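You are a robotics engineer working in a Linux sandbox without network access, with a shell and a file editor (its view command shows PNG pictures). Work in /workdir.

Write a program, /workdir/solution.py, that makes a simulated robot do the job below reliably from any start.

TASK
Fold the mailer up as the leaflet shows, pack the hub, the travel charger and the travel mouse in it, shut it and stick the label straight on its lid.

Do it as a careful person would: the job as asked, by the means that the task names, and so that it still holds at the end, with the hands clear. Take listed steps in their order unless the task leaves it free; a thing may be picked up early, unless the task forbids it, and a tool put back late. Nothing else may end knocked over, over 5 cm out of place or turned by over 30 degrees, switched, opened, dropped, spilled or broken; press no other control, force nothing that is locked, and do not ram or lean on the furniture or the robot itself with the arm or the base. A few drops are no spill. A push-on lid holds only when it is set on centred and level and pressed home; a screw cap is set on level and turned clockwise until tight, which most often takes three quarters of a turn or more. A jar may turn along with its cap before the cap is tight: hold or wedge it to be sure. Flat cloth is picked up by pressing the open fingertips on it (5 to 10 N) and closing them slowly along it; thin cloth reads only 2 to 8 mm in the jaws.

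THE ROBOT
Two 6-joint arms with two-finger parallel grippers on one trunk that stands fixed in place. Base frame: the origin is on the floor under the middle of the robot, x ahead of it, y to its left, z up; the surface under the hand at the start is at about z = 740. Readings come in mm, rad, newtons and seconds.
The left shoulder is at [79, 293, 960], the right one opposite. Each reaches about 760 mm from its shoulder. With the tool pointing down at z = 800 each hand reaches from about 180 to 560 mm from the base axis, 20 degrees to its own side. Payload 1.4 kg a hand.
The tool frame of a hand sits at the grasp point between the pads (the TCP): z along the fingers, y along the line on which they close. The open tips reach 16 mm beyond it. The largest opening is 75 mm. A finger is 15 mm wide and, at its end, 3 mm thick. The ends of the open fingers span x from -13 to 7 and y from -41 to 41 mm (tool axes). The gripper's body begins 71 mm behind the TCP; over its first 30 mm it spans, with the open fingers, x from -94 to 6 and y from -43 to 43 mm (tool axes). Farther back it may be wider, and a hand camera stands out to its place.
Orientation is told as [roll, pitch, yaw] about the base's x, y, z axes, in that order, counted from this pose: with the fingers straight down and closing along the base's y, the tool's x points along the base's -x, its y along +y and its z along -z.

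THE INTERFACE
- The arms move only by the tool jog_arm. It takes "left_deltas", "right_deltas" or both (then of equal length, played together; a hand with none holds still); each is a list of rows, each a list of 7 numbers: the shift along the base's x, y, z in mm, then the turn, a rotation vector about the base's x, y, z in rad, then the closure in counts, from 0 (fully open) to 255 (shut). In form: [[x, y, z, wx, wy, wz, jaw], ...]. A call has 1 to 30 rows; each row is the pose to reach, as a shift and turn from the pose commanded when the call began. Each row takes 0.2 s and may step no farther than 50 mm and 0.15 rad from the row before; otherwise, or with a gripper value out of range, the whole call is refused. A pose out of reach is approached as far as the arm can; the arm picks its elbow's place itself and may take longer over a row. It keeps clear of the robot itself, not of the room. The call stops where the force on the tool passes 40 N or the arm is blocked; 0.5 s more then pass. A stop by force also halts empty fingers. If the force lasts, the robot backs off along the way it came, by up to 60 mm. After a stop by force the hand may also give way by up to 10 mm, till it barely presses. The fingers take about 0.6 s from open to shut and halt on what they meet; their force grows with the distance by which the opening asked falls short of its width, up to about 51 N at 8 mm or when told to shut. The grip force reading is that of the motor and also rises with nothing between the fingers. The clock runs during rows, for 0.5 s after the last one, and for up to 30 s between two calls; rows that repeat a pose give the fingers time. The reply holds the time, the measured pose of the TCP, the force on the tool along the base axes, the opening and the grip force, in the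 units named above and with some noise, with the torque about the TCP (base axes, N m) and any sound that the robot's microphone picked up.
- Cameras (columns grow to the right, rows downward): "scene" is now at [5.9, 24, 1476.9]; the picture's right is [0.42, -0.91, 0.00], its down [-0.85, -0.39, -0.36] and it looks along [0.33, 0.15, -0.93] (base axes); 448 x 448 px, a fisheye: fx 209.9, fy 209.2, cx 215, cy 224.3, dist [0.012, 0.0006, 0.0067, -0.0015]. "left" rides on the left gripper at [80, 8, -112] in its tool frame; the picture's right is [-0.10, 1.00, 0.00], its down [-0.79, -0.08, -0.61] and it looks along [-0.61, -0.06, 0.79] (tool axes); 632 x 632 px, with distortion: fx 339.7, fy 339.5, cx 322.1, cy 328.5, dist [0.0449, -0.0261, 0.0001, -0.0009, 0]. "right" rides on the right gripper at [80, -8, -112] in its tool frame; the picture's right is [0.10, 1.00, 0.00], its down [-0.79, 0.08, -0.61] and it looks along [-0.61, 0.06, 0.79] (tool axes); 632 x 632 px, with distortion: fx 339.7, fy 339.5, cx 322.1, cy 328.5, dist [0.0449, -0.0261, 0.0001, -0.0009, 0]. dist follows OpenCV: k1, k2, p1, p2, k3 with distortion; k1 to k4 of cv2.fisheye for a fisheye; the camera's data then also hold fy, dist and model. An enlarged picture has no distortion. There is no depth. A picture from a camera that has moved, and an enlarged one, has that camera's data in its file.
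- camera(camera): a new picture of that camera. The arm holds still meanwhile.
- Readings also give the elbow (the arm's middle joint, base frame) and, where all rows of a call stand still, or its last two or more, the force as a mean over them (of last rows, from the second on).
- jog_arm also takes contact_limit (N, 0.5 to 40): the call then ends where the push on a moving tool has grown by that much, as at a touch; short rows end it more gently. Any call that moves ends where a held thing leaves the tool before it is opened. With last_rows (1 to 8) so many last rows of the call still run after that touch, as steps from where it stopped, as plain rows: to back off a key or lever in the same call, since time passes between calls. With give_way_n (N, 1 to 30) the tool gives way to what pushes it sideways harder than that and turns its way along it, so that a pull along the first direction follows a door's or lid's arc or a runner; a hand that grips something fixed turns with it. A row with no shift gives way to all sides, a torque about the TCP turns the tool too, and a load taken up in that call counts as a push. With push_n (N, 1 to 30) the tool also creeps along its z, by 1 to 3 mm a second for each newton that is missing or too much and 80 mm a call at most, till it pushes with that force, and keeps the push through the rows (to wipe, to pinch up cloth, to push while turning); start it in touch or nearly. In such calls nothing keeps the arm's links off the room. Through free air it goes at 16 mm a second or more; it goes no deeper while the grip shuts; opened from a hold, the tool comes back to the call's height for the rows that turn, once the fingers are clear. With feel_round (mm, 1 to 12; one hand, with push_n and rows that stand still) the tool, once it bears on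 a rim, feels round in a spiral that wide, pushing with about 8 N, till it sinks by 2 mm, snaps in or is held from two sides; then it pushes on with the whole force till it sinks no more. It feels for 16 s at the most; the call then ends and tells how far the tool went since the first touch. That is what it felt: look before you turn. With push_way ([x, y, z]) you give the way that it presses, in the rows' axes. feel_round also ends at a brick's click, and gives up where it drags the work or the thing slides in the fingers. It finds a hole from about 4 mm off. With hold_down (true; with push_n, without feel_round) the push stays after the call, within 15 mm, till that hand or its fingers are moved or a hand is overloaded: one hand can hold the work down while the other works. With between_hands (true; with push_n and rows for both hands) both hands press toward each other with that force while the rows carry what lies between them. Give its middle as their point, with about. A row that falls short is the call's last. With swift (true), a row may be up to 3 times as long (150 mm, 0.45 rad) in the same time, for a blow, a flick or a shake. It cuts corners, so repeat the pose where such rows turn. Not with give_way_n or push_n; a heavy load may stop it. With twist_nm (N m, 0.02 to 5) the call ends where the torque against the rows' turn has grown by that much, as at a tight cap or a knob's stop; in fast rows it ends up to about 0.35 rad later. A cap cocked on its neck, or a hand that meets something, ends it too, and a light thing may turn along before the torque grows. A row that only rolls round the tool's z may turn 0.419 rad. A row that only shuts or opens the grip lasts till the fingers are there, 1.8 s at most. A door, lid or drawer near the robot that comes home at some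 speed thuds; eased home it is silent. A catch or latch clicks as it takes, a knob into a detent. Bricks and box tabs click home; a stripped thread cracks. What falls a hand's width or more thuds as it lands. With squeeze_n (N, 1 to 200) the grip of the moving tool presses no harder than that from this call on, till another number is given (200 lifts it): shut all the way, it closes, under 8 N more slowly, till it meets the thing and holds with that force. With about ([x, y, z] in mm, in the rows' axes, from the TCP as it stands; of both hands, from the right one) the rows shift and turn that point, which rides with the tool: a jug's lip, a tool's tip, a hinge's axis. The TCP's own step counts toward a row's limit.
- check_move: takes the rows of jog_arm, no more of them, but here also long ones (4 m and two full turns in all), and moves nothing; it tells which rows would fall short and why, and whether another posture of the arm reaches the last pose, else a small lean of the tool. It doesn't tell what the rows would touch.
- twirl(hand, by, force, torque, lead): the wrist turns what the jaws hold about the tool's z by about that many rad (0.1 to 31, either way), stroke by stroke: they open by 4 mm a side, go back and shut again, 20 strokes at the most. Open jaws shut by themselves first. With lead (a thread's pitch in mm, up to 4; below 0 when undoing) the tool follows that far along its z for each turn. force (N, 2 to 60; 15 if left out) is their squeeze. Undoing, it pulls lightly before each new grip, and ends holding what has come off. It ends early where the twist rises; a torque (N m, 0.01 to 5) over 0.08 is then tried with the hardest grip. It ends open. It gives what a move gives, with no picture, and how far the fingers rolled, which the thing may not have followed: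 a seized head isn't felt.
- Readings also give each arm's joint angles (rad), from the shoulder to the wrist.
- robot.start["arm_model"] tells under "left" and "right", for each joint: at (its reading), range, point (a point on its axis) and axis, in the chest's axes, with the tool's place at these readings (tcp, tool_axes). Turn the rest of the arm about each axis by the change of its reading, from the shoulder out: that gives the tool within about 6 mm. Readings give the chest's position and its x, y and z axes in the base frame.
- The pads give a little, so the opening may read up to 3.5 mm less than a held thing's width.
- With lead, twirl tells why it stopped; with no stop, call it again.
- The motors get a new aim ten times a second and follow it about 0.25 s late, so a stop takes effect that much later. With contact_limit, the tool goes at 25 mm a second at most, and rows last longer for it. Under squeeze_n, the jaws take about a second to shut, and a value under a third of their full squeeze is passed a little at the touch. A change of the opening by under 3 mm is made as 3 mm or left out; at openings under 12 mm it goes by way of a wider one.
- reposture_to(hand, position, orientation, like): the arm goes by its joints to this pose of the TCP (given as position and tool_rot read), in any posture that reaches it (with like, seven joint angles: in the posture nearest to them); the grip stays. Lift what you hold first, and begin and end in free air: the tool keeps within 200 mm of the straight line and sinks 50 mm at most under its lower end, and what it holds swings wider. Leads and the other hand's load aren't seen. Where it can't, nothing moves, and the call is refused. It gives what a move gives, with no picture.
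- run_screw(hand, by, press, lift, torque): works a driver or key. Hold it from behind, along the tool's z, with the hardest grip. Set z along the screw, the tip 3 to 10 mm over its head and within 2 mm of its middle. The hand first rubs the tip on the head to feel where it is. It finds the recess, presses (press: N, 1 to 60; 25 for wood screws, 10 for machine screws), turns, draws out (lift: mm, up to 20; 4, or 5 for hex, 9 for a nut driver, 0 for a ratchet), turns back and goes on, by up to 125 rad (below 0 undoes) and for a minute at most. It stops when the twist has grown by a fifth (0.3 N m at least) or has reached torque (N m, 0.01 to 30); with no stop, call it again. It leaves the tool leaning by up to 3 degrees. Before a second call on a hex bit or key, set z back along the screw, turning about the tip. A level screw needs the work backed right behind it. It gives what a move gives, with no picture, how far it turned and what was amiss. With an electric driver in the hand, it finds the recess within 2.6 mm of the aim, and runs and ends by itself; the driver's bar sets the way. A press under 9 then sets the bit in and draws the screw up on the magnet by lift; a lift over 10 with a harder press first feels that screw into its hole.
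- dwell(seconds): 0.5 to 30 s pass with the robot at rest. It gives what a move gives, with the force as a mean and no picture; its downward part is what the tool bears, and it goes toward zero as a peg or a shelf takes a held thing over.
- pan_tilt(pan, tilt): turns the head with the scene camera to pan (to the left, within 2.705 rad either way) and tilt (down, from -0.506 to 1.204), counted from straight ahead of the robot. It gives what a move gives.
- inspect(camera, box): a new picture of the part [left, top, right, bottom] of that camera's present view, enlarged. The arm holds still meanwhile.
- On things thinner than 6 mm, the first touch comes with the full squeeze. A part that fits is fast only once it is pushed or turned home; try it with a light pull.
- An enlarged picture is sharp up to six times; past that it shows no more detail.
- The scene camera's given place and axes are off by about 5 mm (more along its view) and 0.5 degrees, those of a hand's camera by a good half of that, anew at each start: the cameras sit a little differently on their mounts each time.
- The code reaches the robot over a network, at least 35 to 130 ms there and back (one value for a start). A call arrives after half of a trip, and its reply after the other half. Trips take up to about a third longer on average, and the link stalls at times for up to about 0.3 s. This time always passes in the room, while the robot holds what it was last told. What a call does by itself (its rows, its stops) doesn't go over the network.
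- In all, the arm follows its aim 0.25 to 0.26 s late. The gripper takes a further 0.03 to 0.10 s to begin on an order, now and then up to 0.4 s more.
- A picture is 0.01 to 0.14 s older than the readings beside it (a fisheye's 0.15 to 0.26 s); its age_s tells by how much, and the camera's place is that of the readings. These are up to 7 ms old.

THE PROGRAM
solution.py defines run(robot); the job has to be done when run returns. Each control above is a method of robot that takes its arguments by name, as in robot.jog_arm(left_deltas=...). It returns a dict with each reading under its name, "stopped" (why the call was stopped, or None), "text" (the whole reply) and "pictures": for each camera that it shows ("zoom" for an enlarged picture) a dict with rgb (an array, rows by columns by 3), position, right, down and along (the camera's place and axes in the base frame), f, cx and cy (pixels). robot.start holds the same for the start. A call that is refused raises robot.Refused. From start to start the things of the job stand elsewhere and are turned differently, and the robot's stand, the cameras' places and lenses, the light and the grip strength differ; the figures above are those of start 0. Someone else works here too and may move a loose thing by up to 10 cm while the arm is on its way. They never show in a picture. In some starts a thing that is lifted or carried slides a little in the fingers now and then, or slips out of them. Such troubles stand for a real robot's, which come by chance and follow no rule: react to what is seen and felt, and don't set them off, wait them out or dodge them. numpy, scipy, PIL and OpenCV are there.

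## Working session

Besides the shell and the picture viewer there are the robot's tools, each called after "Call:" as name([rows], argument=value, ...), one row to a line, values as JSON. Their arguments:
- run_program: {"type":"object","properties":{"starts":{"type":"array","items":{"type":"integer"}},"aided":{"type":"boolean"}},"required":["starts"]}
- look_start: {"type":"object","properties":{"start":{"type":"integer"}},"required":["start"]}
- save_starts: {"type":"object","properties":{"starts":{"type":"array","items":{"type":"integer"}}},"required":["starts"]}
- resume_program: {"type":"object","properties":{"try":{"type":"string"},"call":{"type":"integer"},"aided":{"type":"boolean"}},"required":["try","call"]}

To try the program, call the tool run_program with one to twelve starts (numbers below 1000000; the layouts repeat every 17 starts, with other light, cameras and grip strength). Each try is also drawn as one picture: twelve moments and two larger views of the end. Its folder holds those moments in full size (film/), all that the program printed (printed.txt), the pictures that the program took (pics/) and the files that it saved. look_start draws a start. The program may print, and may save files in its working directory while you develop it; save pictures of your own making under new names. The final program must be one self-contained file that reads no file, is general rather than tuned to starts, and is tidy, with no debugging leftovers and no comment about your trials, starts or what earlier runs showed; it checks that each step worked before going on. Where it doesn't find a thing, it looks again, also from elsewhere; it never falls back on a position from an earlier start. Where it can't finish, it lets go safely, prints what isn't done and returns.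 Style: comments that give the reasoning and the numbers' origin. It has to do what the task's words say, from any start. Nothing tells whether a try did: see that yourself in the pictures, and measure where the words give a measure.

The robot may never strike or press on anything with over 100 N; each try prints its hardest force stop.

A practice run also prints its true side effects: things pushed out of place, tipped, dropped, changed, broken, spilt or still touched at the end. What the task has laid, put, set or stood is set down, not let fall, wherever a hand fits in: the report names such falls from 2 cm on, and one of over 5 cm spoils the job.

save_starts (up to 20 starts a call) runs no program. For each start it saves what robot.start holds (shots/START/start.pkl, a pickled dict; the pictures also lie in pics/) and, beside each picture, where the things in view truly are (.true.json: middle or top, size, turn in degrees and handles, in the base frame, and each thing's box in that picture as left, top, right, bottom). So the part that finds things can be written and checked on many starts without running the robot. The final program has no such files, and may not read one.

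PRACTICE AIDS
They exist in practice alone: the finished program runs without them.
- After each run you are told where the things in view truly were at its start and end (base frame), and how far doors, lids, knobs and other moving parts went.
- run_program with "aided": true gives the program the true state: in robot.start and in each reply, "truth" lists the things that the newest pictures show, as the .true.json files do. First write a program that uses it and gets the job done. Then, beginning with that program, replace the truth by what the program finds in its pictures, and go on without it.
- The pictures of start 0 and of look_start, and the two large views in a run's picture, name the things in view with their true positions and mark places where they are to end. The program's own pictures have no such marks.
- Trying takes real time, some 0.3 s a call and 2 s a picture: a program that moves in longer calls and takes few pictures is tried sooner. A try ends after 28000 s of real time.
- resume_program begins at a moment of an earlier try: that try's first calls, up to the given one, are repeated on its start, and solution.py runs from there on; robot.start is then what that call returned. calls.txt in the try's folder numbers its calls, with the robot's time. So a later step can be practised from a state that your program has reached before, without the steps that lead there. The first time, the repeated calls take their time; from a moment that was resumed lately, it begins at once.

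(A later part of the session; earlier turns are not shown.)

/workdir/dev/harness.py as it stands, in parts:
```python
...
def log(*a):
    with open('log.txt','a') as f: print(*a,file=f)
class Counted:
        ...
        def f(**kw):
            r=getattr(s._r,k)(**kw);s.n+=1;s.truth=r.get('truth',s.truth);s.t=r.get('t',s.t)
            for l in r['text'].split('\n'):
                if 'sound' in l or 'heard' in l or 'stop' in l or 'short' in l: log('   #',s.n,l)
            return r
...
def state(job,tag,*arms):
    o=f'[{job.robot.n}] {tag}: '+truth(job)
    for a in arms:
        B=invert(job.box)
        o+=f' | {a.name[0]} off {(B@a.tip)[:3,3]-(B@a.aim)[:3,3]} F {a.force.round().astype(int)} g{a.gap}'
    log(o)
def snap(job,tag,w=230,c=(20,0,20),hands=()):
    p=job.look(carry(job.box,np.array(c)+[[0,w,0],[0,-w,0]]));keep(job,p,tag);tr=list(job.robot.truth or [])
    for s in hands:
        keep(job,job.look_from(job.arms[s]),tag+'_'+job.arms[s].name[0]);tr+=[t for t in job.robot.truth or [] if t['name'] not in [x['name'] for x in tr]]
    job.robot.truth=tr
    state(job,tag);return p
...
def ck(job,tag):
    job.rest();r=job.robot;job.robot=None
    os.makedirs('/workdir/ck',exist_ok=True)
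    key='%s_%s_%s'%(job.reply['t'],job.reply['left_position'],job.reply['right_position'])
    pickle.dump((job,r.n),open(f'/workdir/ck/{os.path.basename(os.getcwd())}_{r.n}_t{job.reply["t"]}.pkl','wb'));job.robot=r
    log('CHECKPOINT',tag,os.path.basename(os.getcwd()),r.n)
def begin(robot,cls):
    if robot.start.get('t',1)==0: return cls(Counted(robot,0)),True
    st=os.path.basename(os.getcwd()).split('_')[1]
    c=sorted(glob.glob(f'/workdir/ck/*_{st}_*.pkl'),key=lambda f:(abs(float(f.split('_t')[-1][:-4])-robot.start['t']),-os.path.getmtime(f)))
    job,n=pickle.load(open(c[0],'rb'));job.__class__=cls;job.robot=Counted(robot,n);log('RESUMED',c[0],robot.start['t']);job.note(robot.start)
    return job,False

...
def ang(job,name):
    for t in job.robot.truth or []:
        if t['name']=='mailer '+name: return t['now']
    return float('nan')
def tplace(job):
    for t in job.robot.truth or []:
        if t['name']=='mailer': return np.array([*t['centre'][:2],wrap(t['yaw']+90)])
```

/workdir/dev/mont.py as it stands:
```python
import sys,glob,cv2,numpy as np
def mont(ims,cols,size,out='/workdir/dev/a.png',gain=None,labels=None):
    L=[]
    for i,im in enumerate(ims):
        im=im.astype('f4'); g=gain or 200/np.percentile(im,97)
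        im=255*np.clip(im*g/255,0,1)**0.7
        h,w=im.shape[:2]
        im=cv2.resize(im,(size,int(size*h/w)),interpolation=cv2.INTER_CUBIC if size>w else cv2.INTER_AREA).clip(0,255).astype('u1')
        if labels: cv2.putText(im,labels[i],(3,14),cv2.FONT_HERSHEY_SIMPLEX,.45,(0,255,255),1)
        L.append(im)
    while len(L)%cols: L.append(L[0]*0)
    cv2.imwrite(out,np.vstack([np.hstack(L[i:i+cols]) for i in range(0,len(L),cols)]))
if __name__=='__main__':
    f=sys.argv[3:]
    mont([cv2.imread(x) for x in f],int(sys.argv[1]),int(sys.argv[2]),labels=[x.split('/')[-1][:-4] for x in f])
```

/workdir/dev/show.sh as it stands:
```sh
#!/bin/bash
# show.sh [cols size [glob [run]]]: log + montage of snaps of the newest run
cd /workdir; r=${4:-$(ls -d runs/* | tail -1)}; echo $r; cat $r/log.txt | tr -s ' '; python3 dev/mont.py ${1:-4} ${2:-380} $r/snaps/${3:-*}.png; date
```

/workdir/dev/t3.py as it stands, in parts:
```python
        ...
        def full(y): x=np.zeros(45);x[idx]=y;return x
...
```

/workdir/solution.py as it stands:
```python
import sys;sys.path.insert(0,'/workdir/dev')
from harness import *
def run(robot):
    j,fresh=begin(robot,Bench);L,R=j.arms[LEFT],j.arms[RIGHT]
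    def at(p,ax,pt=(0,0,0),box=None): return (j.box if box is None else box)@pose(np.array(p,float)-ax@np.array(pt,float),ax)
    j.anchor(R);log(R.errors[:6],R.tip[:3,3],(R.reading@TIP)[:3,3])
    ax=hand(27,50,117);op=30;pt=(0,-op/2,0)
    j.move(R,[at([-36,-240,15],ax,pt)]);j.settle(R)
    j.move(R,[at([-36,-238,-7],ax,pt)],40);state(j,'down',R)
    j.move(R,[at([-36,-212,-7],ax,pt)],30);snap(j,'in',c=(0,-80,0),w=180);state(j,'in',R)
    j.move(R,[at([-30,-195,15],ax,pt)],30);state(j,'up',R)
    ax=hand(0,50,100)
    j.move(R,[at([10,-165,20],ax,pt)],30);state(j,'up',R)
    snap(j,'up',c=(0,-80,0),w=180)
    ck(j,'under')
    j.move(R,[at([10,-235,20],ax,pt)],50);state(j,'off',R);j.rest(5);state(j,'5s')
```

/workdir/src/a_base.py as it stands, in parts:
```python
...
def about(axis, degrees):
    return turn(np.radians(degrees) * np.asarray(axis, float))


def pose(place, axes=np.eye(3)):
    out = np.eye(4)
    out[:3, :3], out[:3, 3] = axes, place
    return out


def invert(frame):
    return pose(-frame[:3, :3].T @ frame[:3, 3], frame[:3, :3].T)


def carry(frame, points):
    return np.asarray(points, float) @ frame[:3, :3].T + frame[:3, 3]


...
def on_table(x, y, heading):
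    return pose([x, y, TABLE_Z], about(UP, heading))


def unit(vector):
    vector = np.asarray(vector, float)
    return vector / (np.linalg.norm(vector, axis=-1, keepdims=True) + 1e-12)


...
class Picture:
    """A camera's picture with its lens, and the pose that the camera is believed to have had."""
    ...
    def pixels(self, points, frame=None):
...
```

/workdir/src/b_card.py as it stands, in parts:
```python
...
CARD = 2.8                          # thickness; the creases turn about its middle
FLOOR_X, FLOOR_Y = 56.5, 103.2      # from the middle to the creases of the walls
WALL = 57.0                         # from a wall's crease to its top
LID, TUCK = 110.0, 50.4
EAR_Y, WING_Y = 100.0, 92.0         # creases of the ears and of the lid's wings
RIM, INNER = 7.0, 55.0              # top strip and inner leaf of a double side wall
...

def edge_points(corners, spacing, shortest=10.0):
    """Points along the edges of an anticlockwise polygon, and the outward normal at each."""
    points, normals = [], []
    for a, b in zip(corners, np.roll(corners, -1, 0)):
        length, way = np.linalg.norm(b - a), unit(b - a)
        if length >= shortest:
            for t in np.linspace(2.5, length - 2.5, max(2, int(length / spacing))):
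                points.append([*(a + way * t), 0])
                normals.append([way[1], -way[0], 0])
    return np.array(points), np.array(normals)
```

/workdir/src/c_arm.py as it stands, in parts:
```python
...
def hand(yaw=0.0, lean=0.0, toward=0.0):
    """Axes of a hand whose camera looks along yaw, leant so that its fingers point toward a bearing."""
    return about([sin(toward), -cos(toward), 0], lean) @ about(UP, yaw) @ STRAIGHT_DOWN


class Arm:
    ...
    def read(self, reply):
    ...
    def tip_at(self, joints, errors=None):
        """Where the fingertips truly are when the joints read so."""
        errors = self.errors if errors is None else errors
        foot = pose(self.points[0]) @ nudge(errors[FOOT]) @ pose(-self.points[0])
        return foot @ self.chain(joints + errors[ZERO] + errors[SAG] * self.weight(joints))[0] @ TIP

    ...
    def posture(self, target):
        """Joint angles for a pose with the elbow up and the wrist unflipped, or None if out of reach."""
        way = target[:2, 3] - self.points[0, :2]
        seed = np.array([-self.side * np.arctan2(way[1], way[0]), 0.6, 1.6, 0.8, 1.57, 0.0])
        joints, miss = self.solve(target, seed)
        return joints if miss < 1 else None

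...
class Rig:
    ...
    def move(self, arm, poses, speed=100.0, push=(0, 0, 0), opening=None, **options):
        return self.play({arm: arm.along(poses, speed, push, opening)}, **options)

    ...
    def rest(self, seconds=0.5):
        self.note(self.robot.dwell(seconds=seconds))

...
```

```bash
cd /workdir && tail -5 runs/017_start1/calls.txt | cut -c1-600; python3 - <<'EOF'
import sys;sys.path.insert(0,'/workdir/dev')
from harness import *
j,n=pickle.load(open('ck/016_start1_77_t134.3.pkl','rb'))
print(j.arms[-1].trim,j.place);print(j.reply['text'])
EOF
```

```text
76 133.3 s inspect
77 134.3 s dwell
78 135.1 s reposture_to
79 136.3 s jog_arm
80 137.1 s reposture_to
[-11.3   0.4 -12. ] [267.  38.  -2.]
t: 134.3
left_position: [294.7, 31.3, 763.1]
left_tool_rot: [-0.119, -0.297, -0.824]
left_ft_force: [-0.2, 1.0, 17.0]
left_mean force: [-0.34, 0.44, 17.52]
left_moment: [0.06, 0.09, 0.03]
left_opening: 0.0
left_grasp_force: 45.8
left_joint angles: [0.796, 0.536, 0.0, 2.082, 0.229, 1.445, -0.026]
left_elbow: [168.1, 189.0, 1186.9]
right_position: [247.4, -123.5, 824.5]
right_tool_rot: [0.821, 0.007, 0.281]
right_ft_force: [-1.3, 0.1, -0.3]
right_mean force: [-1.32, -0.35, 0.67]
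right_moment: [0.0, -0.03, 0.04]
right_opening: 29.9
right_grasp_force: 0.0
right_joint angles: [0.267, 0.368, 0.0, 2.323, 0.473, 0.75, -0.021]
right_elbow: [171.1, -270.2, 1206.1]
chest position: [0.0, -0.1, 960.1]
chest axes: [[1.0, 0.0, 0.0002], [0.0, 1.0, 0.0], [-0.0002, 0.0, 1.0]]
head pan, tilt: [0.0, 1.098]
```

```bash
cd /workdir && python3 - <<'EOF'
s=open('src/b_card.py').read()
s=s.replace('''

def edge_points(''','''

def rectangle(x0, x1, y0, y1):
    return [(x0, y0), (x1, y0), (x1, y1), (x0, y1)]


def list_panels():
    """{panel: (the panel it hangs on, a point of its crease, the way it lies from there, its corners)}."""
    top, lid, rim = FLOOR_X + WALL, FLOOR_X + WALL + LID, FLOOR_Y + WALL
    tuck = [(273.9, 67), (271, 77), (263.5, 84.4), (253.5, 87.3), (lid, 87.3)]
    panels = {
        "floor": (None, (0, 0), (1, 0), rectangle(-FLOOR_X, FLOOR_X, -FLOOR_Y, FLOOR_Y)),
        "front": ("floor", (-FLOOR_X, 0), (-1, 0), rectangle(-top, -FLOOR_X, -EAR_Y, EAR_Y)),
        "back": ("floor", (FLOOR_X, 0), (1, 0), rectangle(FLOOR_X, top, -EAR_Y, EAR_Y)),
        "lid": ("back", (top, 0), (1, 0), rectangle(top, lid, -WING_Y, WING_Y)),
        "tuck": ("lid", (lid, 0), (1, 0), [(x, -y) for x, y in tuck[::-1]] + tuck)}
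    ear = np.array([(58.2, EAR_Y), (111.6, EAR_Y), (109.8, 127), (95.8, 152.3), (63, 152.3), (58.2, 149)])
    wing = [(115.5, WING_Y), (217, WING_Y), (200, 140), (163, 140), (145.8, 130.3), (130.1, 118.4), (119.8, 105.3)]
    for side in SIDES:
        for name, parent, y, corners in [
                ("front ear", "front", EAR_Y, ear[::-1] * [-1, 1]),
                ("back ear", "back", EAR_Y, ear),
                ("wing", "lid", WING_Y, wing),
                ("outer", "floor", FLOOR_Y, rectangle(-58.1, 58.1, FLOOR_Y, rim)),
                ("rim", ("outer", side), rim, rectangle(-54.2, 54.2, rim, rim + RIM)),
                ("inner", ("rim", side), rim + RIM, [(-54, rim + RIM), (54, rim + RIM), (51.1, 222.2), (-51.1, 222.2)])]:
            panels[name, side] = (parent, (0, side * y), (0, side), np.array(corners)[::side] * [1, side])
    return {name: (parent, np.r_[point, CARD / 2], np.r_[way, 0], np.array(corners, float))
            for name, (parent, point, way, corners) in panels.items()}


PANELS = list_panels()


def panel_frames(box, folds):
    """For each panel the pose that takes its points in the flat blank to where the folds put them."""
    frames = {None: box}
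    for name, (parent, point, way, _) in PANELS.items():
        bend = about([way[1], -way[0], 0], folds.get(name, 0.0))
        frames[name] = frames[parent] @ pose(point - bend @ point, bend)
    del frames[None]
    return frames


def edge_points(''')
open('src/b_card.py','w').write(s)
EOF
cat > dev/model.py <<'EOF'
"""design-time geometry: hand shape, clearances, drawings"""
import sys;sys.path.insert(0,'/workdir/dev')
from harness import *
from scipy.spatial import ConvexHull,cKDTree
import functools
def boxv(x0,x1,y0,y1,z0,z1): return np.array([[x,y,z] for x in(x0,x1) for y in(y0,y1) for z in(z0,z1)],float)
def cyl(c,r,z0,z1): return np.array([[c[0]+r*cos(a),c[1]+r*sin(a),z] for a in range(0,360,30) for z in(z0,z1)])
SECT=[(0,-5,3),(-26,-30,9.5),(-47,-52,19),(-66,-93,24),(-82,-93,24)]
def finger(s):
    return [np.array([[x,s*y,z] for z,x0,t in (a,b) for x in(x0,6) for y in(0,t)],float) for a,b in zip(SECT,SECT[1:])]
def body(side):
    return {'rail':boxv(-82,-3,-43,43,-102,-82),'motor':cyl((-44,0),30,-165,-100),'plug':boxv(-92,-70,-12,12,-135,-108),'cam':boxv(72,102,8*side-12,8*side+12,-154,-124),
            'stalk':np.r_[boxv(-20,-19,-4,4,-135,-125),boxv(75,76,8*side-4,8*side+4,-144,-134)],'j6':cyl((-44,0),34,-235,-165)}
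def surf(v,d):
    h=ConvexHull(v);o=[v]
    for t in h.simplices:
        a,b,c=v[t];n=int(max(np.linalg.norm(b-a),np.linalg.norm(c-a),np.linalg.norm(c-b))/d)+1
        i,k=np.mgrid[:n+1,:n+1];m=i+k<=n;o.append(a+np.outer(i[m],b-a)/n+np.outer(k[m],c-a)/n)
    p=np.vstack(o);return p[np.unique((p/(d*.7)).round(),axis=0,return_index=True)[1]]
FP={s:np.vstack([surf(v,d) for v,d in zip(finger(s),(1.5,2.5,3,4))]) for s in(1,-1)}
BP={s:{k:surf(v,5) for k,v in body(s).items()} for s in(1,-1)}
def pieces(side,P,gap):
    return [carry(P,v+[0,s*gap/2,0]) for s in(1,-1) for v in finger(s)]+[carry(P,v) for v in body(side).values()]
def clouds(side,P,gap):
    return {**{'f+' if s>0 else 'f-':carry(P,FP[s]+[0,s*gap/2,0]) for s in(1,-1)},**{k:carry(P,v) for k,v in BP[side].items()}}
def pname(n): return n if isinstance(n,str) else ('L' if n[1]>0 else 'R')+n[0].replace('front ','F').replace('back ','B')
def pdist(F,name,pts):
    c=PANELS[name][3];q=carry(invert(F),pts);e=unit(np.roll(c,-1,0)-c);n=np.c_[e[:,1],-e[:,0]]
    d2=(q[:,:2]@n.T-(c*n).sum(1)).max(1);dz=abs(q[:,2]-CARD/2)-CARD/2
    return np.where((d2>0)&(dz>0),np.hypot(d2,dz),np.maximum(d2,dz)),q,d2,dz
START=pickle.load(open('/workdir/shots/1/start.pkl','rb'));ARMS={s:Arm(START,s) for s in SIDES}
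def clear(box,folds,hands,edge=None,lim=6):
    """hands {side:(P,gap)} -> text of near things"""
    fr=panel_frames(box,folds);o=[];C={s:clouds(s,*h) for s,h in hands.items()}
    for s,cl in C.items():
        t='L' if s>0 else 'R';q=ARMS[s].posture(hands[s][0])
        if q is None:o.append(t+':NOREACH')
        else:
            m=np.minimum(q-ARMS[s].low,ARMS[s].high-q)
            if m.min()<.15:o.append(f'{t}:j{m.argmin()+1} {m.min():.2f}')
        for k,p in cl.items():
            for n,F in fr.items():
                d,qq,d2,dz=pdist(F,n,p)
                if d.min()<lim:
                    i=d.argmin()
                    if d[i]<-1.2: o.append(f'{t}{k}/{pname(n)} CUT{-d2[d<0].min():.0f}')
                    else:o.append(f'{t}{k}/{pname(n)} {d[i]:.0f}')
            d=p[:,2]-TABLE_Z if edge is None else np.maximum(p[:,2]-TABLE_Z,edge-p[:,0])
            if d.min()<lim:o.append(f'{t}{k}/table {d.min():.0f}')
            d=np.maximum(p[:,0]-158,np.maximum(p[:,2]-855,790-p[:,2]))
            if d.min()<20:o.append(f'{t}{k}/PLATE {d.min():.0f}')
    if len(C)==2:
        best=min((cKDTree(a).query(b)[0].min(),k,m) for k,a in C[1].items() for m,b in C[-1].items())
        if best[0]<25:o.append(f'HANDS {best[1]}/{best[2]} {best[0]:.0f}')
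    return '; '.join(o)
def prism(F,n):
    c=PANELS[n][3];return carry(F,np.r_[np.c_[c,0*c[:,0]],np.c_[c,0*c[:,0]+CARD]])
def draw(box,folds,hands,az=0,el=30,size=380,span=420,c=(0,0,50),edge=None,text=''):
    """z-buffered orthographic view looking along bearing az, down by el"""
    al=np.array([cos(az)*cos(el),sin(az)*cos(el),-sin(el)]);r=np.array([sin(az),-cos(az),0]);dn=np.cross(al,r)
    M=np.array([r,dn,al]);c=carry(box,c);k=size/span
    im=np.full((size,size,3),235,np.uint8);zb=np.full((size,size),1e9);ids=np.zeros((size,size),int)
    objs=[(prism(F,n),(90,150,200)) for n,F in panel_frames(box,folds).items()]+[(v,(170,110,90) if s>0 else (100,100,190)) for s,h in hands.items() for v in pieces(s,*h)]
    objs+=[(boxv(edge or 195,900,-600,600,735,740),(200,200,200))]+([(boxv(100,155,-450,450,795,850),(90,90,90))] if edge else [])
    Y,X=np.mgrid[:size,:size];li=unit(-al+.5*r-.7*dn)
    for oi,(v,col) in enumerate(objs):
        h=ConvexHull(v);q=(v-c)@M.T*k+[size/2,size/2,0]
        for t,eq in zip(h.simplices,h.equations):
            n=M@eq[:3]
            if n[2]>-1e-3:continue
            m=np.zeros((size,size),np.uint8);cv2.fillConvexPoly(m,(q[t,:2]*16).round().astype(np.int32),1,shift=4);m=m>0
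            z=np.clip(q[t[0],2]-(n[0]*(X[m]-q[t[0],0])+n[1]*(Y[m]-q[t[0],1]))/n[2],q[t,2].min(),q[t,2].max());w=z<zb[m];yy,xx=Y[m][w],X[m][w]
            zb[yy,xx]=z[w];im[yy,xx]=np.array(col)*(.75+.3*max(-.5,eq[:3]@li));ids[yy,xx]=oi+1
    e=(ids!=np.roll(ids,1,0))|(ids!=np.roll(ids,1,1));im[e]=im[e]*.5
    cv2.putText(im,text,(3,13),0,.45,(0,0,0));return im
def sheet(ims,cols,f='/workdir/dev/a.png'):
    ims=list(ims)+[ims[0]*0]*(-len(ims)%cols);cv2.imwrite(f,np.vstack([np.hstack(ims[i:i+cols]) for i in range(0,len(ims),cols)]))
def loadsnap(f):
    d=pickle.load(open(f[:-4]+'.pkl','rb'));d['data']['rgb']=cv2.imread(f[:-4]+'.png')[...,::-1].copy();d['pic']=Picture(d['data'],d['frame'])
    d['hands']={s:(ARMS[s].tip_at(a['joints']-a['slack'],a['errors']),a['gap']) for s,a in d['arms'].items()};return d
def overlay(d,folds={},box=None):
    p=d['pic'];im=p.rgb[...,::-1].astype('f4');im=(im*200/np.percentile(im,97)).clip(0,255).astype('u1').copy()
    for s,h in d['hands'].items():
        for v in pieces(s,*h): cv2.polylines(im,[cv2.convexHull((p.pixels(v)*16).astype(np.int32))],True,(0,255,255),1,cv2.LINE_AA,4)
    for n,F in panel_frames(on_table(*d['place']) if box is None else box,folds).items():
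        c=PANELS[n][3];cv2.polylines(im,[(p.pixels(carry(F,np.c_[c,0*c[:,0]+CARD]))*16).astype(np.int32)],True,(255,0,0),1,cv2.LINE_AA,4)
    return im
EOF
python3 - <<'EOF'
import sys;sys.path.insert(0,'/workdir/dev')
from model import *
ims=[overlay(loadsnap(f)) for f in ['runs/016_start1/snaps/0076_up.png','runs/014_start1/snaps/0058_d.png']]
print(ims[0].shape)
sheet([cv2.resize(i,(760,760)) for i in ims],2)
EOF
```

```text
(448, 448, 3)
```

View /workdir/dev/a.png

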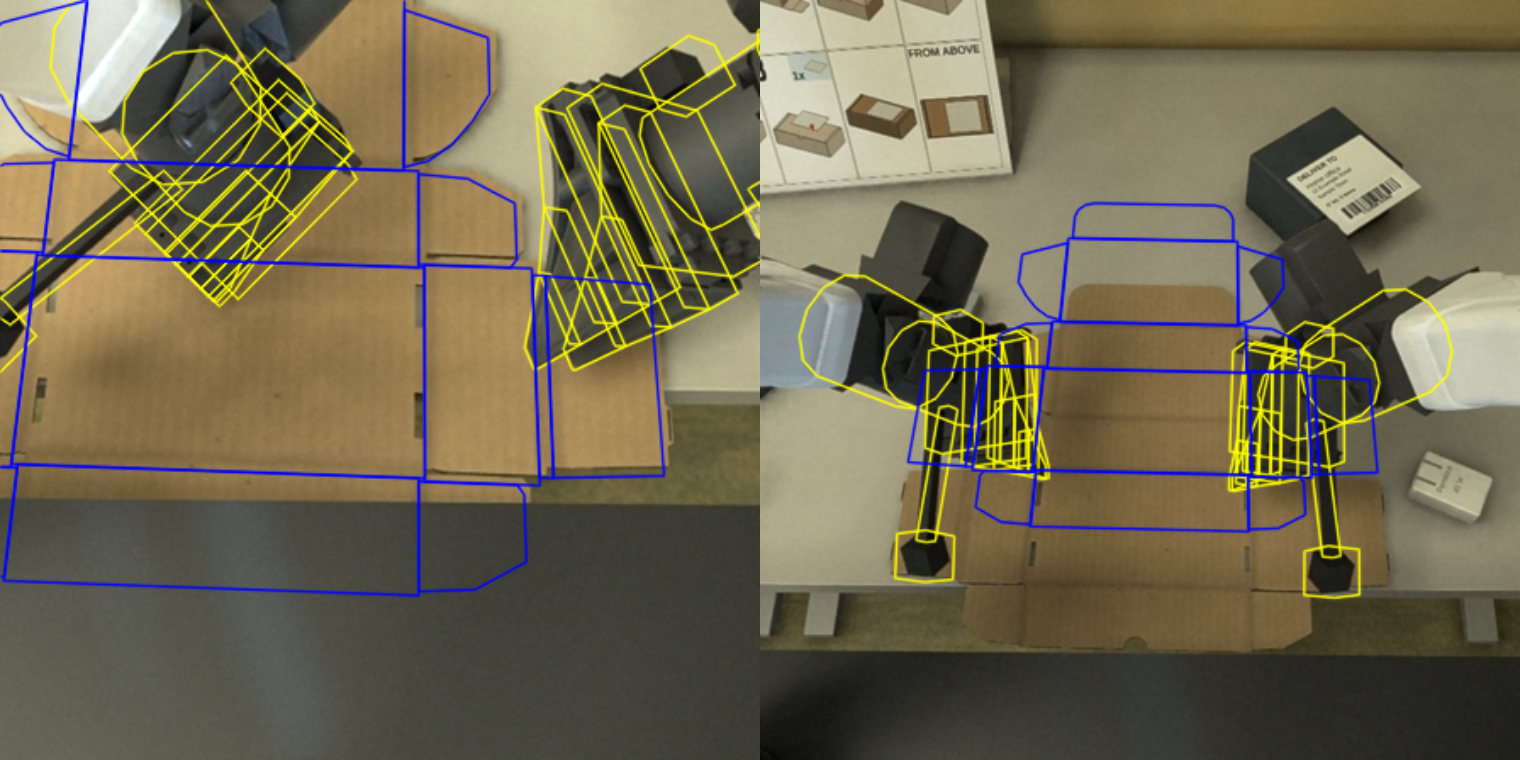

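```bash
cd /workdir && python3 - <<'EOF'
import sys;sys.path.insert(0,'/workdir/dev')
from model import *
j,n=pickle.load(open('ck/008_start1_44_t72.7.pkl','rb'));print(j.place)
box=on_table(267,38,-2)
def at(p,ax,pt=(0,0,0)): return box@pose(np.array(p,float)-ax@np.array(pt,float),ax)
for a in [(27,50,117),(30,55,118),(20,55,120),(30,60,120)]:
  for y in (-238,-212): print(a,clear(box,{},{-1:(at([-36,y,-7],hand(*a),(0,-15,0)),30)},245))
EOF
sed -i 's/j.anchor(R);/j.anchor(R);R.trim=np.zeros(3);/; s/hand(27,50,117)/hand(30,55,118)/' solution.py
```

```text
[423.1  31.6  -1.4]
(27, 50, 117) Rf-/table -2; Rcam/PLATE 7
(27, 50, 117) Rf-/Rinner CUT10; Rf-/table -2; Rcam/PLATE 8
(30, 55, 118) Rf-/table -3; Rcam/PLATE 13
(30, 55, 118) Rf-/Rinner CUT10; Rf-/table -3; Rcam/PLATE 14
(20, 55, 120) Rf-/table -5; Rrail/table 6; Rcam/PLATE 17
(20, 55, 120) Rf-/Rinner CUT7; Rf-/table -6; Rrail/table 6; Rcam/PLATE 18
(30, 60, 120) Rf-/table -5
(30, 60, 120) Rf-/Rinner CUT9; Rf-/table -5
```

Call:
resume_program(try="016_start1", call=77, aided=true)

```text
start 1: the program ran to its end; ended at 154 s after 11 calls; force stops 0; side effects: kit box is still touched; picture: runs/018_start1/film.png
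truly, at the start (base frame, mm): mailer middle [419.0, 37.0, 741.0], turned -91.0 degrees; hub middle [558.0, 265.0, 748.0], turned -106.0 degrees; mailer inside top [423.0, 37.0, 743.0], turned -91.0 degrees; travel charger middle [346.0, -248.0, 751.0], turned -26.0 degrees; travel mouse middle [473.0, 427.0, 752.0], turned -119.0 degrees; label middle [657.0, -173.0, 815.0], turned -52.0 degrees; mailer right front ear middle [333.0, -86.0, 741.0], turned to -0.0 degrees (shut 90.0, open 0.0); mailer right wall top middle [416.0, -127.0, 741.0], turned to 0.0 degrees (shut 90.0, open 0.0); mailer right outer wall middle [417.0, -95.0, 741.0], turned to -0.0 degrees (shut 90.0, open 0.0); mailer right inner wall middle [416.0, -158.0, 741.0], turned to 0.0 degrees (shut 90.0, open 0.0); mailer left front ear middle [337.0, 163.0, 741.0], turned to -0.0 degrees (shut 90.0, open 0.0); mailer front wall middle [334.0, 39.0, 741.0], turned to 0.0 degrees (shut 90.0, open 0.0); mailer left outer wall middle [421.0, 169.0, 741.0], turned to -0.0 degrees (shut 90.0, open 0.0); mailer left wall top middle [421.0, 201.0, 741.0], turned to 0.0 degrees (shut 90.0, open 0.0); mailer left inner wall middle [421.0, 232.0, 741.0], turned to 0.0 degrees (shut 90.0, open 0.0); mailer right back ear middle [500.0, -89.0, 741.0], turned to 0.0 degrees (shut 90.0, open 0.0)
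truly, at the end (base frame, mm): mailer middle [272.0, 49.0, 741.0], turned -91.0 degrees; hub middle [558.0, 265.0, 748.0], turned -106.0 degrees; mailer inside top [276.0, 49.0, 743.0], turned -91.0 degrees; travel charger middle [346.0, -248.0, 751.0], turned -26.0 degrees; label middle [657.0, -173.0, 815.0], turned -52.0 degrees; mailer back wall middle [357.0, 48.0, 742.0], turned to 0.0 degrees (shut 90.0, open 0.0); mailer right inner wall middle [270.0, -146.0, 747.0], turned to 0.9 degrees (shut 90.0, open 0.0); mailer right wall top middle [270.0, -115.0, 745.0], turned to 0.8 degrees (shut 90.0, open 0.0); mailer front wall middle [187.0, 50.0, 742.0], turned to 0.0 degrees (shut 90.0, open 0.0); mailer right outer wall middle [271.0, -83.0, 743.0], turned to 2.9 degrees (shut 90.0, open 0.0); mailer left back ear middle [357.0, 173.0, 742.0], turned to 0.1 degrees (shut 90.0, open 0.0); mailer left outer wall middle [273.0, 181.0, 742.0], turned to 0.1 degrees (shut 90.0, open 0.0); mailer lid middle [440.0, 47.0, 742.0], turned to -0.0 degrees (shut 90.0, open 0.0); mailer right back ear middle [354.0, -77.0, 742.0], turned to 0.1 degrees (shut 90.0, open 0.0); mailer right front ear middle [187.0, -75.0, 742.0], turned to 0.1 degrees (shut 90.0, open 0.0); mailer left wall top middle [274.0, 213.0, 742.0], turned to -0.0 degrees (shut 90.0, open 0.0)
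truly, parts that move: mailer right front ear turns from 90 (shut) to 0 (open) degrees: -0 at the start, -0 to 0.1 on the way, 0.1 at the end; mailer right wall top turns from 90 (shut) to 0 (open) degrees: 0 at the start, 0 to 11.1 on the way, 0.8 at the end; mailer right outer wall turns from 90 (shut) to 0 (open) degrees: -0 at the start, -0 to 16.7 on the way, 2.9 at the end; mailer right inner wall turns from 90 (shut) to 0 (open) degrees: 0 at the start, 0 to 11.2 on the way, 0.9 at the end; mailer left front ear turns from 90 (shut) to 0 (open) degrees: -0 at the start, -0 to 0.1 on the way, 0.1 at the end; mailer front wall turns from 90 (shut) to 0 (open) degrees: 0 at the start, 0 to 0.1 on the way, 0 at the end; mailer left outer wall turns from 90 (shut) to 0 (open) degrees: -0 at the start, -0 to 0.1 on the way, 0.1 at the end; mailer left wall top turns from 90 (shut) to 0 (open) degrees: 0 at the start, 0 to 0 on the way, -0 at the end
```

```bash
cd /workdir && dev/show.sh 3 500
```

```text
runs/018_start1
RESUMED /workdir/ck/016_start1_77_t134.3.pkl 134.3
[ 9.5 2.7 -4.4 -0. -0. -0. ] [ 248.3 -119.3 805.7] [ 244.1 -112.5 813.8]
[80] down: box 267,38,741 h-2 | r off [-1.2 -0.4 1.1] F [-1 1 2] g29.9
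[82] in: box 267,40,741 h-2
[82] in: box 267,40,741 h-2 | r off [-2.9 -8.8 -3.2] F [ 2 -8 0] g30.2
[83] up: box 268,46,741 h-3 Ri=11 Rt=11 | r off [-10. -14.5 -4. ] F [-1 -9 1] g30.2
[84] up: box 272,49,741 h-1 Ri=8 Ro=17 Rt=9 | r off [-2.4 -2.7 -0.6] F [ 1 -1 -2] g29.9
[85] up: box 272,49,741 h-1 Ri=8 Ro=17 Rt=9
CHECKPOINT under 018_start1 86
[87] off: box 272,49,741 h-1 Ro=3 | r off [1.7 0.8 1.3] F [-1 2 0] g29.9
[88] 5s: box 272,49,741 h-1 Ro=3
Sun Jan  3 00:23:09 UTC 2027
```

```bash
cd /workdir && sed -i "s/return np.array(\[\*t\['centre'\]\[:2\],wrap(t\['yaw'\]+90)\])/return np.array([*t['centre'][:2],wrap(t['yaw']+90)])+getattr(job,'off',np.array([4,-5.4,-.4]))/" dev/harness.py && cat > solution.py <<'EOF'
import sys;sys.path.insert(0,'/workdir/dev')
from harness import *
def run(robot):
    j,fresh=begin(robot,Bench);L,R=j.arms[LEFT],j.arms[RIGHT]
    def at(p,ax,pt=(0,0,0),box=None): return (j.box if box is None else box)@pose(np.array(p,float)-ax@np.array(pt,float),ax)
    snap(j,'s',c=(0,-80,0),w=180);j.place=tplace(j)
    op=75;pt=(0,-op/2,0);ax=hand(10,45,100)
    def P(a,r=45): return at([15,-(103.2+r*cos(a)+1.4*sin(a)),1.4+r*sin(a)-1.4*cos(a)],ax,pt)
    j.move(R,[P(25)],40,opening=op)
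    for top,wait in [(45,0),(90,0),(90,0),(90,10),(120,0),(140,0)]:
        j.move(R,[P(a) for a in np.arange(25,top+1,5)][-1::-3][::-1],80);state(j,f'to {top}',R)
        if wait: j.rest(wait);state(j,'held',R)
        if top in(120,):snap(j,'s',c=(0,-80,0),w=180)
        j.move(R,[P(a) for a in np.r_[np.arange(top,20,-15),12]],80);state(j,'rel',R);j.rest(4);state(j,f'4s {ang(j,"right outer wall")}')
    j.rest(30);state(j,f'30s {ang(j,"right outer wall")}');j.rest(30);state(j,f'30s {ang(j,"right outer wall")}')
    snap(j,'e',c=(0,-80,0),w=180)
    ck(j,'outer up')
EOF
```

```text
(no output)
```

Call:
resume_program(try="018_start1", call=86, aided=true)

```text
start 1: the program crashed; ended at 191 s after 17 calls; force stops 0; side effects: kit box is still touched; kit box right side is still touched; picture: runs/019_start1/film.png
truly, at the start (base frame, mm): mailer middle [419.0, 37.0, 741.0], turned -91.0 degrees; hub middle [558.0, 265.0, 748.0], turned -106.0 degrees; mailer inside top [423.0, 37.0, 743.0], turned -91.0 degrees; travel charger middle [346.0, -248.0, 751.0], turned -26.0 degrees; travel mouse middle [473.0, 427.0, 752.0], turned -119.0 degrees; label middle [657.0, -173.0, 815.0], turned -52.0 degrees; mailer right front ear middle [333.0, -86.0, 741.0], turned to -0.0 degrees (shut 90.0, open 0.0); mailer right wall top middle [416.0, -127.0, 741.0], turned to 0.0 degrees (shut 90.0, open 0.0); mailer right outer wall middle [417.0, -95.0, 741.0], turned to -0.0 degrees (shut 90.0, open 0.0); mailer right inner wall middle [416.0, -158.0, 741.0], turned to 0.0 degrees (shut 90.0, open 0.0); mailer left front ear middle [337.0, 163.0, 741.0], turned to -0.0 degrees (shut 90.0, open 0.0); mailer front wall middle [334.0, 39.0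, 741.0], turned to 0.0 degrees (shut 90.0, open 0.0); mailer left outer wall middle [421.0, 169.0, 741.0], turned to -0.0 degrees (shut 90.0, open 0.0); mailer left wall top middle [421.0, 201.0, 741.0], turned to 0.0 degrees (shut 90.0, open 0.0); mailer left inner wall middle [421.0, 232.0, 741.0], turned to 0.0 degrees (shut 90.0, open 0.0); mailer right back ear middle [500.0, -89.0, 741.0], turned to 0.0 degrees (shut 90.0, open 0.0)
truly, at the end (base frame, mm): mailer middle [272.0, 49.0, 741.0], turned -91.0 degrees; mailer inside top [276.0, 49.0, 743.0], turned -91.0 degrees; travel charger middle [346.0, -248.0, 751.0], turned -26.0 degrees; travel mouse middle [473.0, 427.0, 752.0], turned -119.0 degrees; label middle [657.0, -173.0, 815.0], turned -52.0 degrees; mailer right inner wall middle [271.0, -49.0, 833.0], turned to 1.1 degrees (shut 90.0, open 0.0); mailer right wall top middle [271.0, -51.0, 802.0], turned to 1.1 degrees (shut 90.0, open 0.0); mailer back wall middle [357.0, 48.0, 742.0], turned to 0.0 degrees (shut 90.0, open 0.0); mailer right outer wall middle [271.0, -53.0, 770.0], turned to 92.6 degrees (shut 90.0, open 0.0); mailer right back ear middle [354.0, -77.0, 742.0], turned to 0.1 degrees (shut 90.0, open 0.0); mailer front wall middle [187.0, 50.0, 742.0], turned to 0.0 degrees (shut 90.0, open 0.0); mailer right front ear middle [187.0, -75.0, 742.0], turned to 0.1 degrees (shut 90.0, open 0.0); mailer left back ear middle [357.0, 173.0, 742.0], turned to 0.1 degrees (shut 90.0, open 0.0); mailer left outer wall middle [273.0, 181.0, 742.0], turned to 0.1 degrees (shut 90.0, open 0.0); mailer lid middle [440.0, 47.0, 742.0], turned to -0.0 degrees (shut 90.0, open 0.0); mailer left wall top middle [273.0, 213.0, 742.0], turned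 to -0.0 degrees (shut 90.0, open 0.0)
truly, parts that move: mailer right front ear turns from 90 (shut) to 0 (open) degrees: -0 at the start, -0 to 0.1 on the way, 0.1 at the end; mailer right wall top turns from 90 (shut) to 0 (open) degrees: 0 at the start, 0 to 11.1 on the way, 1.1 at the end; mailer right outer wall turns from 90 (shut) to 0 (open) degrees: -0 at the start, -0 to 92.6 on the way, 92.6 at the end; mailer right inner wall turns from 90 (shut) to 0 (open) degrees: 0 at the start, 0 to 11.2 on the way, 1.1 at the end; mailer left front ear turns from 90 (shut) to 0 (open) degrees: -0 at the start, -0 to 0.1 on the way, 0.1 at the end; mailer front wall turns from 90 (shut) to 0 (open) degrees: 0 at the start, 0 to 0.1 on the way, 0 at the end; mailer left outer wall turns from 90 (shut) to 0 (open) degrees: -0 at the start, -0 to 0.1 on the way, 0.1 at the end; mailer left wall top turns from 90 (shut) to 0 (open) degrees: 0 at the start, 0 to 0 on the way, -0 at the end
Traceback (most recent call last):
  File "solution.py", line 11, in run
    j.move(R,[P(a) for a in np.arange(25,top+1,5)][-1::-3][::-1],80);state(j,f'to {top}',R)
    ~~~~~~^^^^^^^^^^^^^^^^^^^^^^^^^^^^^^^^^^^^^^^^^^^^^^^^^^^^^^^^^^
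  File "/workdir/src/c_arm.py", line 209, in move
    return self.play({arm: arm.along(poses, speed, push, opening)}, **options)
           ~~~~~~~~~^^^^^^^^^^^^^^^^^^^^^^^^^^^^^^^^^^^^^^^^^^^^^^^^^^^^^^^^^^
  File "/workdir/src/c_arm.py", line 205, in play
    raise Stuck(f"a move ended early: {reply['stopped'] or 'out of reach'}")
harness.Stuck: a move ended early: out of reach
```

```bash
cd /workdir && dev/show.sh 3 500
```

```text
runs/019_start1
RESUMED /workdir/ck/018_start1_86_t146.1.pkl 146.1
[87] s: box 272,49,741 h-1 Ri=8 Ro=17 Rt=9
[89] to 45: box 272,49,741 h-1 Ri=2 Ro=42 Rt=4 | r off [-2.7 -3.4 -3.2] F [-1 0 -3] g74.9
[90] rel: box 272,49,741 h-1 Ri=4 Ro=29 Rt=4 | r off [-1.3 -1.3 0.1] F [-1 -2 2] g74.9
[91] 4s 29.0: box 272,49,741 h-1 Ri=4 Ro=29 Rt=4
[92] to 90: box 272,49,741 h-1 Ri=1 Ro=82 Rt=1 | r off [-1.4 -4.1 -3.5] F [-1 -3 0] g74.9
[93] rel: box 272,49,741 h-1 Ri=2 Ro=33 Rt=1 | r off [-0.2 -2.8 0. ] F [ 3 -4 1] g74.9
[94] 4s 32.4: box 272,49,741 h-1 Ri=2 Ro=32 Rt=1
[95] to 90: box 272,49,741 h-1 Ri=1 Ro=83 Rt=1 | r off [-0. -3.6 -2.2] F [-2 -2 0] g74.9
[96] rel: box 272,49,741 h-1 Ri=2 Ro=36 Rt=2 | r off [-0.3 -2.1 1.7] F [ 0 -4 5] g74.9
[97] 4s 36.0: box 272,49,741 h-1 Ri=2 Ro=36 Rt=2
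[98] to 90: box 272,49,741 h-1 Ri=1 Ro=84 Rt=1 | r off [-0.8 -3. -1.8] F [ 1 -1 1] g74.9
[99] held: box 272,49,741 h-1 Ri=1 Ro=84 Rt=1 | r off [-0.8 -3.1 -1.8] F [ 1 -1 0] g74.9
[100] rel: box 272,49,741 h-1 Ri=3 Ro=40 Rt=3 | r off [-1.6 -2. 2.5] F [ 0 -7 8] g74.9
[101] 4s 40.2: box 272,49,741 h-1 Ri=3 Ro=40 Rt=3
 # 102 right hand out of reach, approached as far as the arm can: row 6 (row 6: the arm would meet the other arm; short by 4.0 mm and 0.0 rad)
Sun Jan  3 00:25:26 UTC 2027
```

```bash
cd /workdir && cat > solution.py <<'EOF'
import sys;sys.path.insert(0,'/workdir/dev')
from harness import *
def run(robot):
    j,fresh=begin(robot,Bench);L,R=j.arms[LEFT],j.arms[RIGHT]
    def at(p,ax,pt=(0,0,0),box=None): return (j.box if box is None else box)@pose(np.array(p,float)-ax@np.array(pt,float),ax)
    snap(j,'s',c=(0,-80,0),w=180);j.place=tplace(j)
    H=at([35,55,CARD],hand(-20,30,-100))
    j.move(L,[L.tip,pose([0,0,20])@L.tip,pose([0,0,10])@H]);j.move(L,[H,H],30,[(0,0,0),(0,0,-12)])
    op=0;pt=(0,3,0);ax=hand(10,60,100)
    def P(a,r=45): return at([15,-(103.2+r*cos(a)+1.4*sin(a)),1.4+r*sin(a)-1.4*cos(a)],ax,pt)
    j.move(R,[P(25)],40,opening=op)
    for top,wait in [(50,0),(70,0),(95,0),(95,0),(95,10),(120,0),(145,0)]:
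        j.move(R,[P(a) for a in np.arange(25,top+1,5)][-1::-3][::-1],80);state(j,f'to {top}',R)
        if wait: j.rest(wait);state(j,'held',R)
        if top in(120,):snap(j,'s',c=(0,-80,0),w=180)
        j.move(R,[at([15,-235,30],ax,pt)],80);state(j,'rel',R);j.rest(4);state(j,f'4s {ang(j,"right outer wall")}')
    j.rest(30);state(j,f'30s {ang(j,"right outer wall")}');j.rest(30);state(j,f'30s {ang(j,"right outer wall")}')
    snap(j,'e',c=(0,-80,0),w=180)
    ck(j,'outer up')
EOF
```

```text
(no output)
```

Call:
resume_program(try="018_start1", call=86, aided=true)

```text
start 1: the program crashed; ended at 163 s after 9 calls; force stops 1, the hardest at 55 N; side effects: kit box right roll is still touched; kit box right inner is still touched; kit box left side is still touched; kit charger is still touched; picture: runs/020_start1/film.png
truly, at the start (base frame, mm): mailer middle [419.0, 37.0, 741.0], turned -91.0 degrees; hub middle [558.0, 265.0, 748.0], turned -106.0 degrees; mailer inside top [423.0, 37.0, 743.0], turned -91.0 degrees; travel charger middle [346.0, -248.0, 751.0], turned -26.0 degrees; travel mouse middle [473.0, 427.0, 752.0], turned -119.0 degrees; label middle [657.0, -173.0, 815.0], turned -52.0 degrees; mailer right front ear middle [333.0, -86.0, 741.0], turned to -0.0 degrees (shut 90.0, open 0.0); mailer right wall top middle [416.0, -127.0, 741.0], turned to 0.0 degrees (shut 90.0, open 0.0); mailer right outer wall middle [417.0, -95.0, 741.0], turned to -0.0 degrees (shut 90.0, open 0.0); mailer right inner wall middle [416.0, -158.0, 741.0], turned to 0.0 degrees (shut 90.0, open 0.0); mailer left front ear middle [337.0, 163.0, 741.0], turned to -0.0 degrees (shut 90.0, open 0.0); mailer front wall middle [334.0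, 39.0, 741.0], turned to 0.0 degrees (shut 90.0, open 0.0); mailer left outer wall middle [421.0, 169.0, 741.0], turned to -0.0 degrees (shut 90.0, open 0.0); mailer left wall top middle [421.0, 201.0, 741.0], turned to 0.0 degrees (shut 90.0, open 0.0); mailer left inner wall middle [421.0, 232.0, 741.0], turned to 0.0 degrees (shut 90.0, open 0.0); mailer right back ear middle [500.0, -89.0, 741.0], turned to 0.0 degrees (shut 90.0, open 0.0)
truly, at the end (base frame, mm): mailer middle [257.0, 23.0, 742.0], turned -88.0 degrees; hub middle [558.0, 265.0, 748.0], turned -106.0 degrees; mailer inside top [261.0, 23.0, 743.0], turned -88.0 degrees; travel charger middle [345.0, -244.0, 751.0], turned -25.0 degrees; travel mouse middle [473.0, 427.0, 752.0], turned -119.0 degrees; label middle [657.0, -173.0, 815.0], turned -52.0 degrees; mailer right wall top middle [261.0, -140.0, 745.0], turned to 36.2 degrees (shut 90.0, open 0.0); mailer right inner wall middle [262.0, -164.0, 765.0], turned to 1.9 degrees (shut 90.0, open 0.0); mailer left back ear middle [337.0, 150.0, 742.0], turned to 1.3 degrees (shut 90.0, open 0.0); mailer right outer wall middle [260.0, -109.0, 742.0], turned to 1.7 degrees (shut 90.0, open 0.0); mailer left outer wall middle [253.0, 155.0, 741.0], turned to -0.0 degrees (shut 90.0, open 0.0); mailer left wall top middle [252.0, 187.0, 742.0], turned to 0.8 degrees (shut 90.0, open 0.0); mailer right back ear middle [344.0, -99.0, 742.0], turned to 0.1 degrees (shut 90.0, open 0.0); mailer left inner wall middle [251.0, 218.0, 742.0], turned to 0.7 degrees (shut 90.0, open 0.0); mailer right front ear middle [177.0, -104.0, 742.0], turned to 0.1 degrees (shut 90.0, open 0.0); mailer left lid wing middle [423.0, 141.0, 742.0], turned to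 1.4 degrees (shut 90.0, open 0.0)
truly, parts that move: mailer right front ear turns from 90 (shut) to 0 (open) degrees: -0 at the start, -0 to 0.1 on the way, 0.1 at the end; mailer right wall top turns from 90 (shut) to 0 (open) degrees: 0 at the start, -0.3 to 36.4 on the way, 36.2 at the end; mailer right outer wall turns from 90 (shut) to 0 (open) degrees: -0 at the start, -0 to 31.9 on the way, 1.7 at the end; mailer right inner wall turns from 90 (shut) to 0 (open) degrees: 0 at the start, 0 to 7.8 on the way, 1.9 at the end; mailer left front ear turns from 90 (shut) to 0 (open) degrees: -0 at the start, -0 to 0.1 on the way, 0.1 at the end; mailer front wall turns from 90 (shut) to 0 (open) degrees: 0 at the start, 0 to 0.1 on the way, 0 at the end; mailer left outer wall turns from 90 (shut) to 0 (open) degrees: -0 at the start, -0 to 5.9 on the way, -0 at the end; mailer left wall top turns from 90 (shut) to 0 (open) degrees: 0 at the start, 0 to 0.9 on the way, 0.8 at the end
Traceback (most recent call last):
  File "solution.py", line 13, in run
    j.move(R,[P(a) for a in np.arange(25,top+1,5)][-1::-3][::-1],80);state(j,f'to {top}',R)
    ~~~~~~^^^^^^^^^^^^^^^^^^^^^^^^^^^^^^^^^^^^^^^^^^^^^^^^^^^^^^^^^^
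  File "/workdir/src/c_arm.py", line 209, in move
    return self.play({arm: arm.along(poses, speed, push, opening)}, **options)
           ~~~~~~~~~^^^^^^^^^^^^^^^^^^^^^^^^^^^^^^^^^^^^^^^^^^^^^^^^^^^^^^^^^^
  File "/workdir/src/c_arm.py", line 205, in play
    raise Stuck(f"a move ended early: {reply['stopped'] or 'out of reach'}")
harness.Stuck: a move ended early: stopped in row 7 (right hand): the force on the tool passed its limit at 55 N (the readings are from after the stop); the commanded pose is now the measured one
```

```bash
cd /workdir && dev/show.sh 3 500
```

```text
runs/020_start1
RESUMED /workdir/ck/018_start1_86_t146.1.pkl 146.1
[87] s: box 272,49,741 h-1 Ri=8 Ro=17 Rt=9
[91] to 50: box 271,60,741 h0 LBe=1 Ro=32 | r off [-5.6 -4.7 -1.9] F [ 0 -11 3] g2.3
[92] rel: box 269,-20,752 h1 TILT 6 LBe=4 Lo=6 Lw=2 Ri=2 Ro=11 Rt=9 | r off [-3.2 7.8 10.5] F [-1 7 -1] g2.3
[93] 4s 10.8: box 269,-20,752 h1 TILT 6 LBe=4 Lo=6 Lw=2 Ri=2 Ro=11 Rt=9
 # 94 stops so far: 1, the hardest at 55 N
 # 94 stopped in row 7 (right hand): the force on the tool passed its limit at 55 N (the readings are from after the stop); the commanded pose is now the measured one
 # 95 stops so far: 1, the hardest at 55 N
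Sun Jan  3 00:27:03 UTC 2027
```

```bash
cd /workdir && cat >> dev/harness.py <<'EOF'

def safe(f):
    def run(robot):
        try: f(robot)
        except Exception as e:
            import traceback
            log('EXC',repr(e),[(os.path.basename(x.filename)[:3],x.lineno) for x in traceback.extract_tb(e.__traceback__)][1:])
    return run
EOF
cat > solution.py <<'EOF'
import sys;sys.path.insert(0,'/workdir/dev')
from harness import *
@safe
def run(robot):
    j,fresh=begin(robot,Bench);L,R=j.arms[LEFT],j.arms[RIGHT]
    def at(p,ax,pt=(0,0,0),box=None): return (j.box if box is None else box)@pose(np.array(p,float)-ax@np.array(pt,float),ax)
    snap(j,'s',c=(0,-80,0),w=180);j.place=tplace(j)
    H=at([35,55,CARD],hand(-20,30,-100))
    j.move(L,[L.tip,pose([0,0,20])@L.tip,pose([0,0,10])@H]);j.move(L,[H,H],30,[(0,0,0),(0,0,-12)])
    pt=(0,-37.5,0);ax=hand(10,55,100)
    def P(a,r=45): return at([15,-(103.2+r*cos(a)+1.4*sin(a)),1.4+r*sin(a)-1.4*cos(a)],ax,pt)
    j.move(R,[P(25,60),P(42,55)],40,opening=75);state(j,'42',R)
    j.move(R,[at([15,-225,35],ax,pt)],80);state(j,'rel',R)
    op=0;pt=(0,3,0);ax=hand(10,60,100)
    j.move(R,[at([15,-235,30],ax,pt)],80,opening=0)
    for top,wait in [(70,0),(95,0),(95,0),(95,10),(120,0),(145,0)]:
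        j.move(R,[P(a) for a in np.arange(25,top+1,5)][-1::-3][::-1],80);state(j,f'to {top}',R)
        if wait: j.rest(wait);state(j,'held',R)
        if top in(120,):snap(j,'s',c=(0,-80,0),w=180)
        j.move(R,[at([15,-200,30],ax,pt)],80);state(j,'rel',R);j.rest(4);state(j,f'4s {ang(j,"right outer wall")}')
    j.rest(30);state(j,f'30s {ang(j,"right outer wall")}');j.rest(30);state(j,f'30s {ang(j,"right outer wall")}')
    snap(j,'e',c=(0,-80,0),w=180)
    ck(j,'outer up')
EOF
```

```text
(no output)
```

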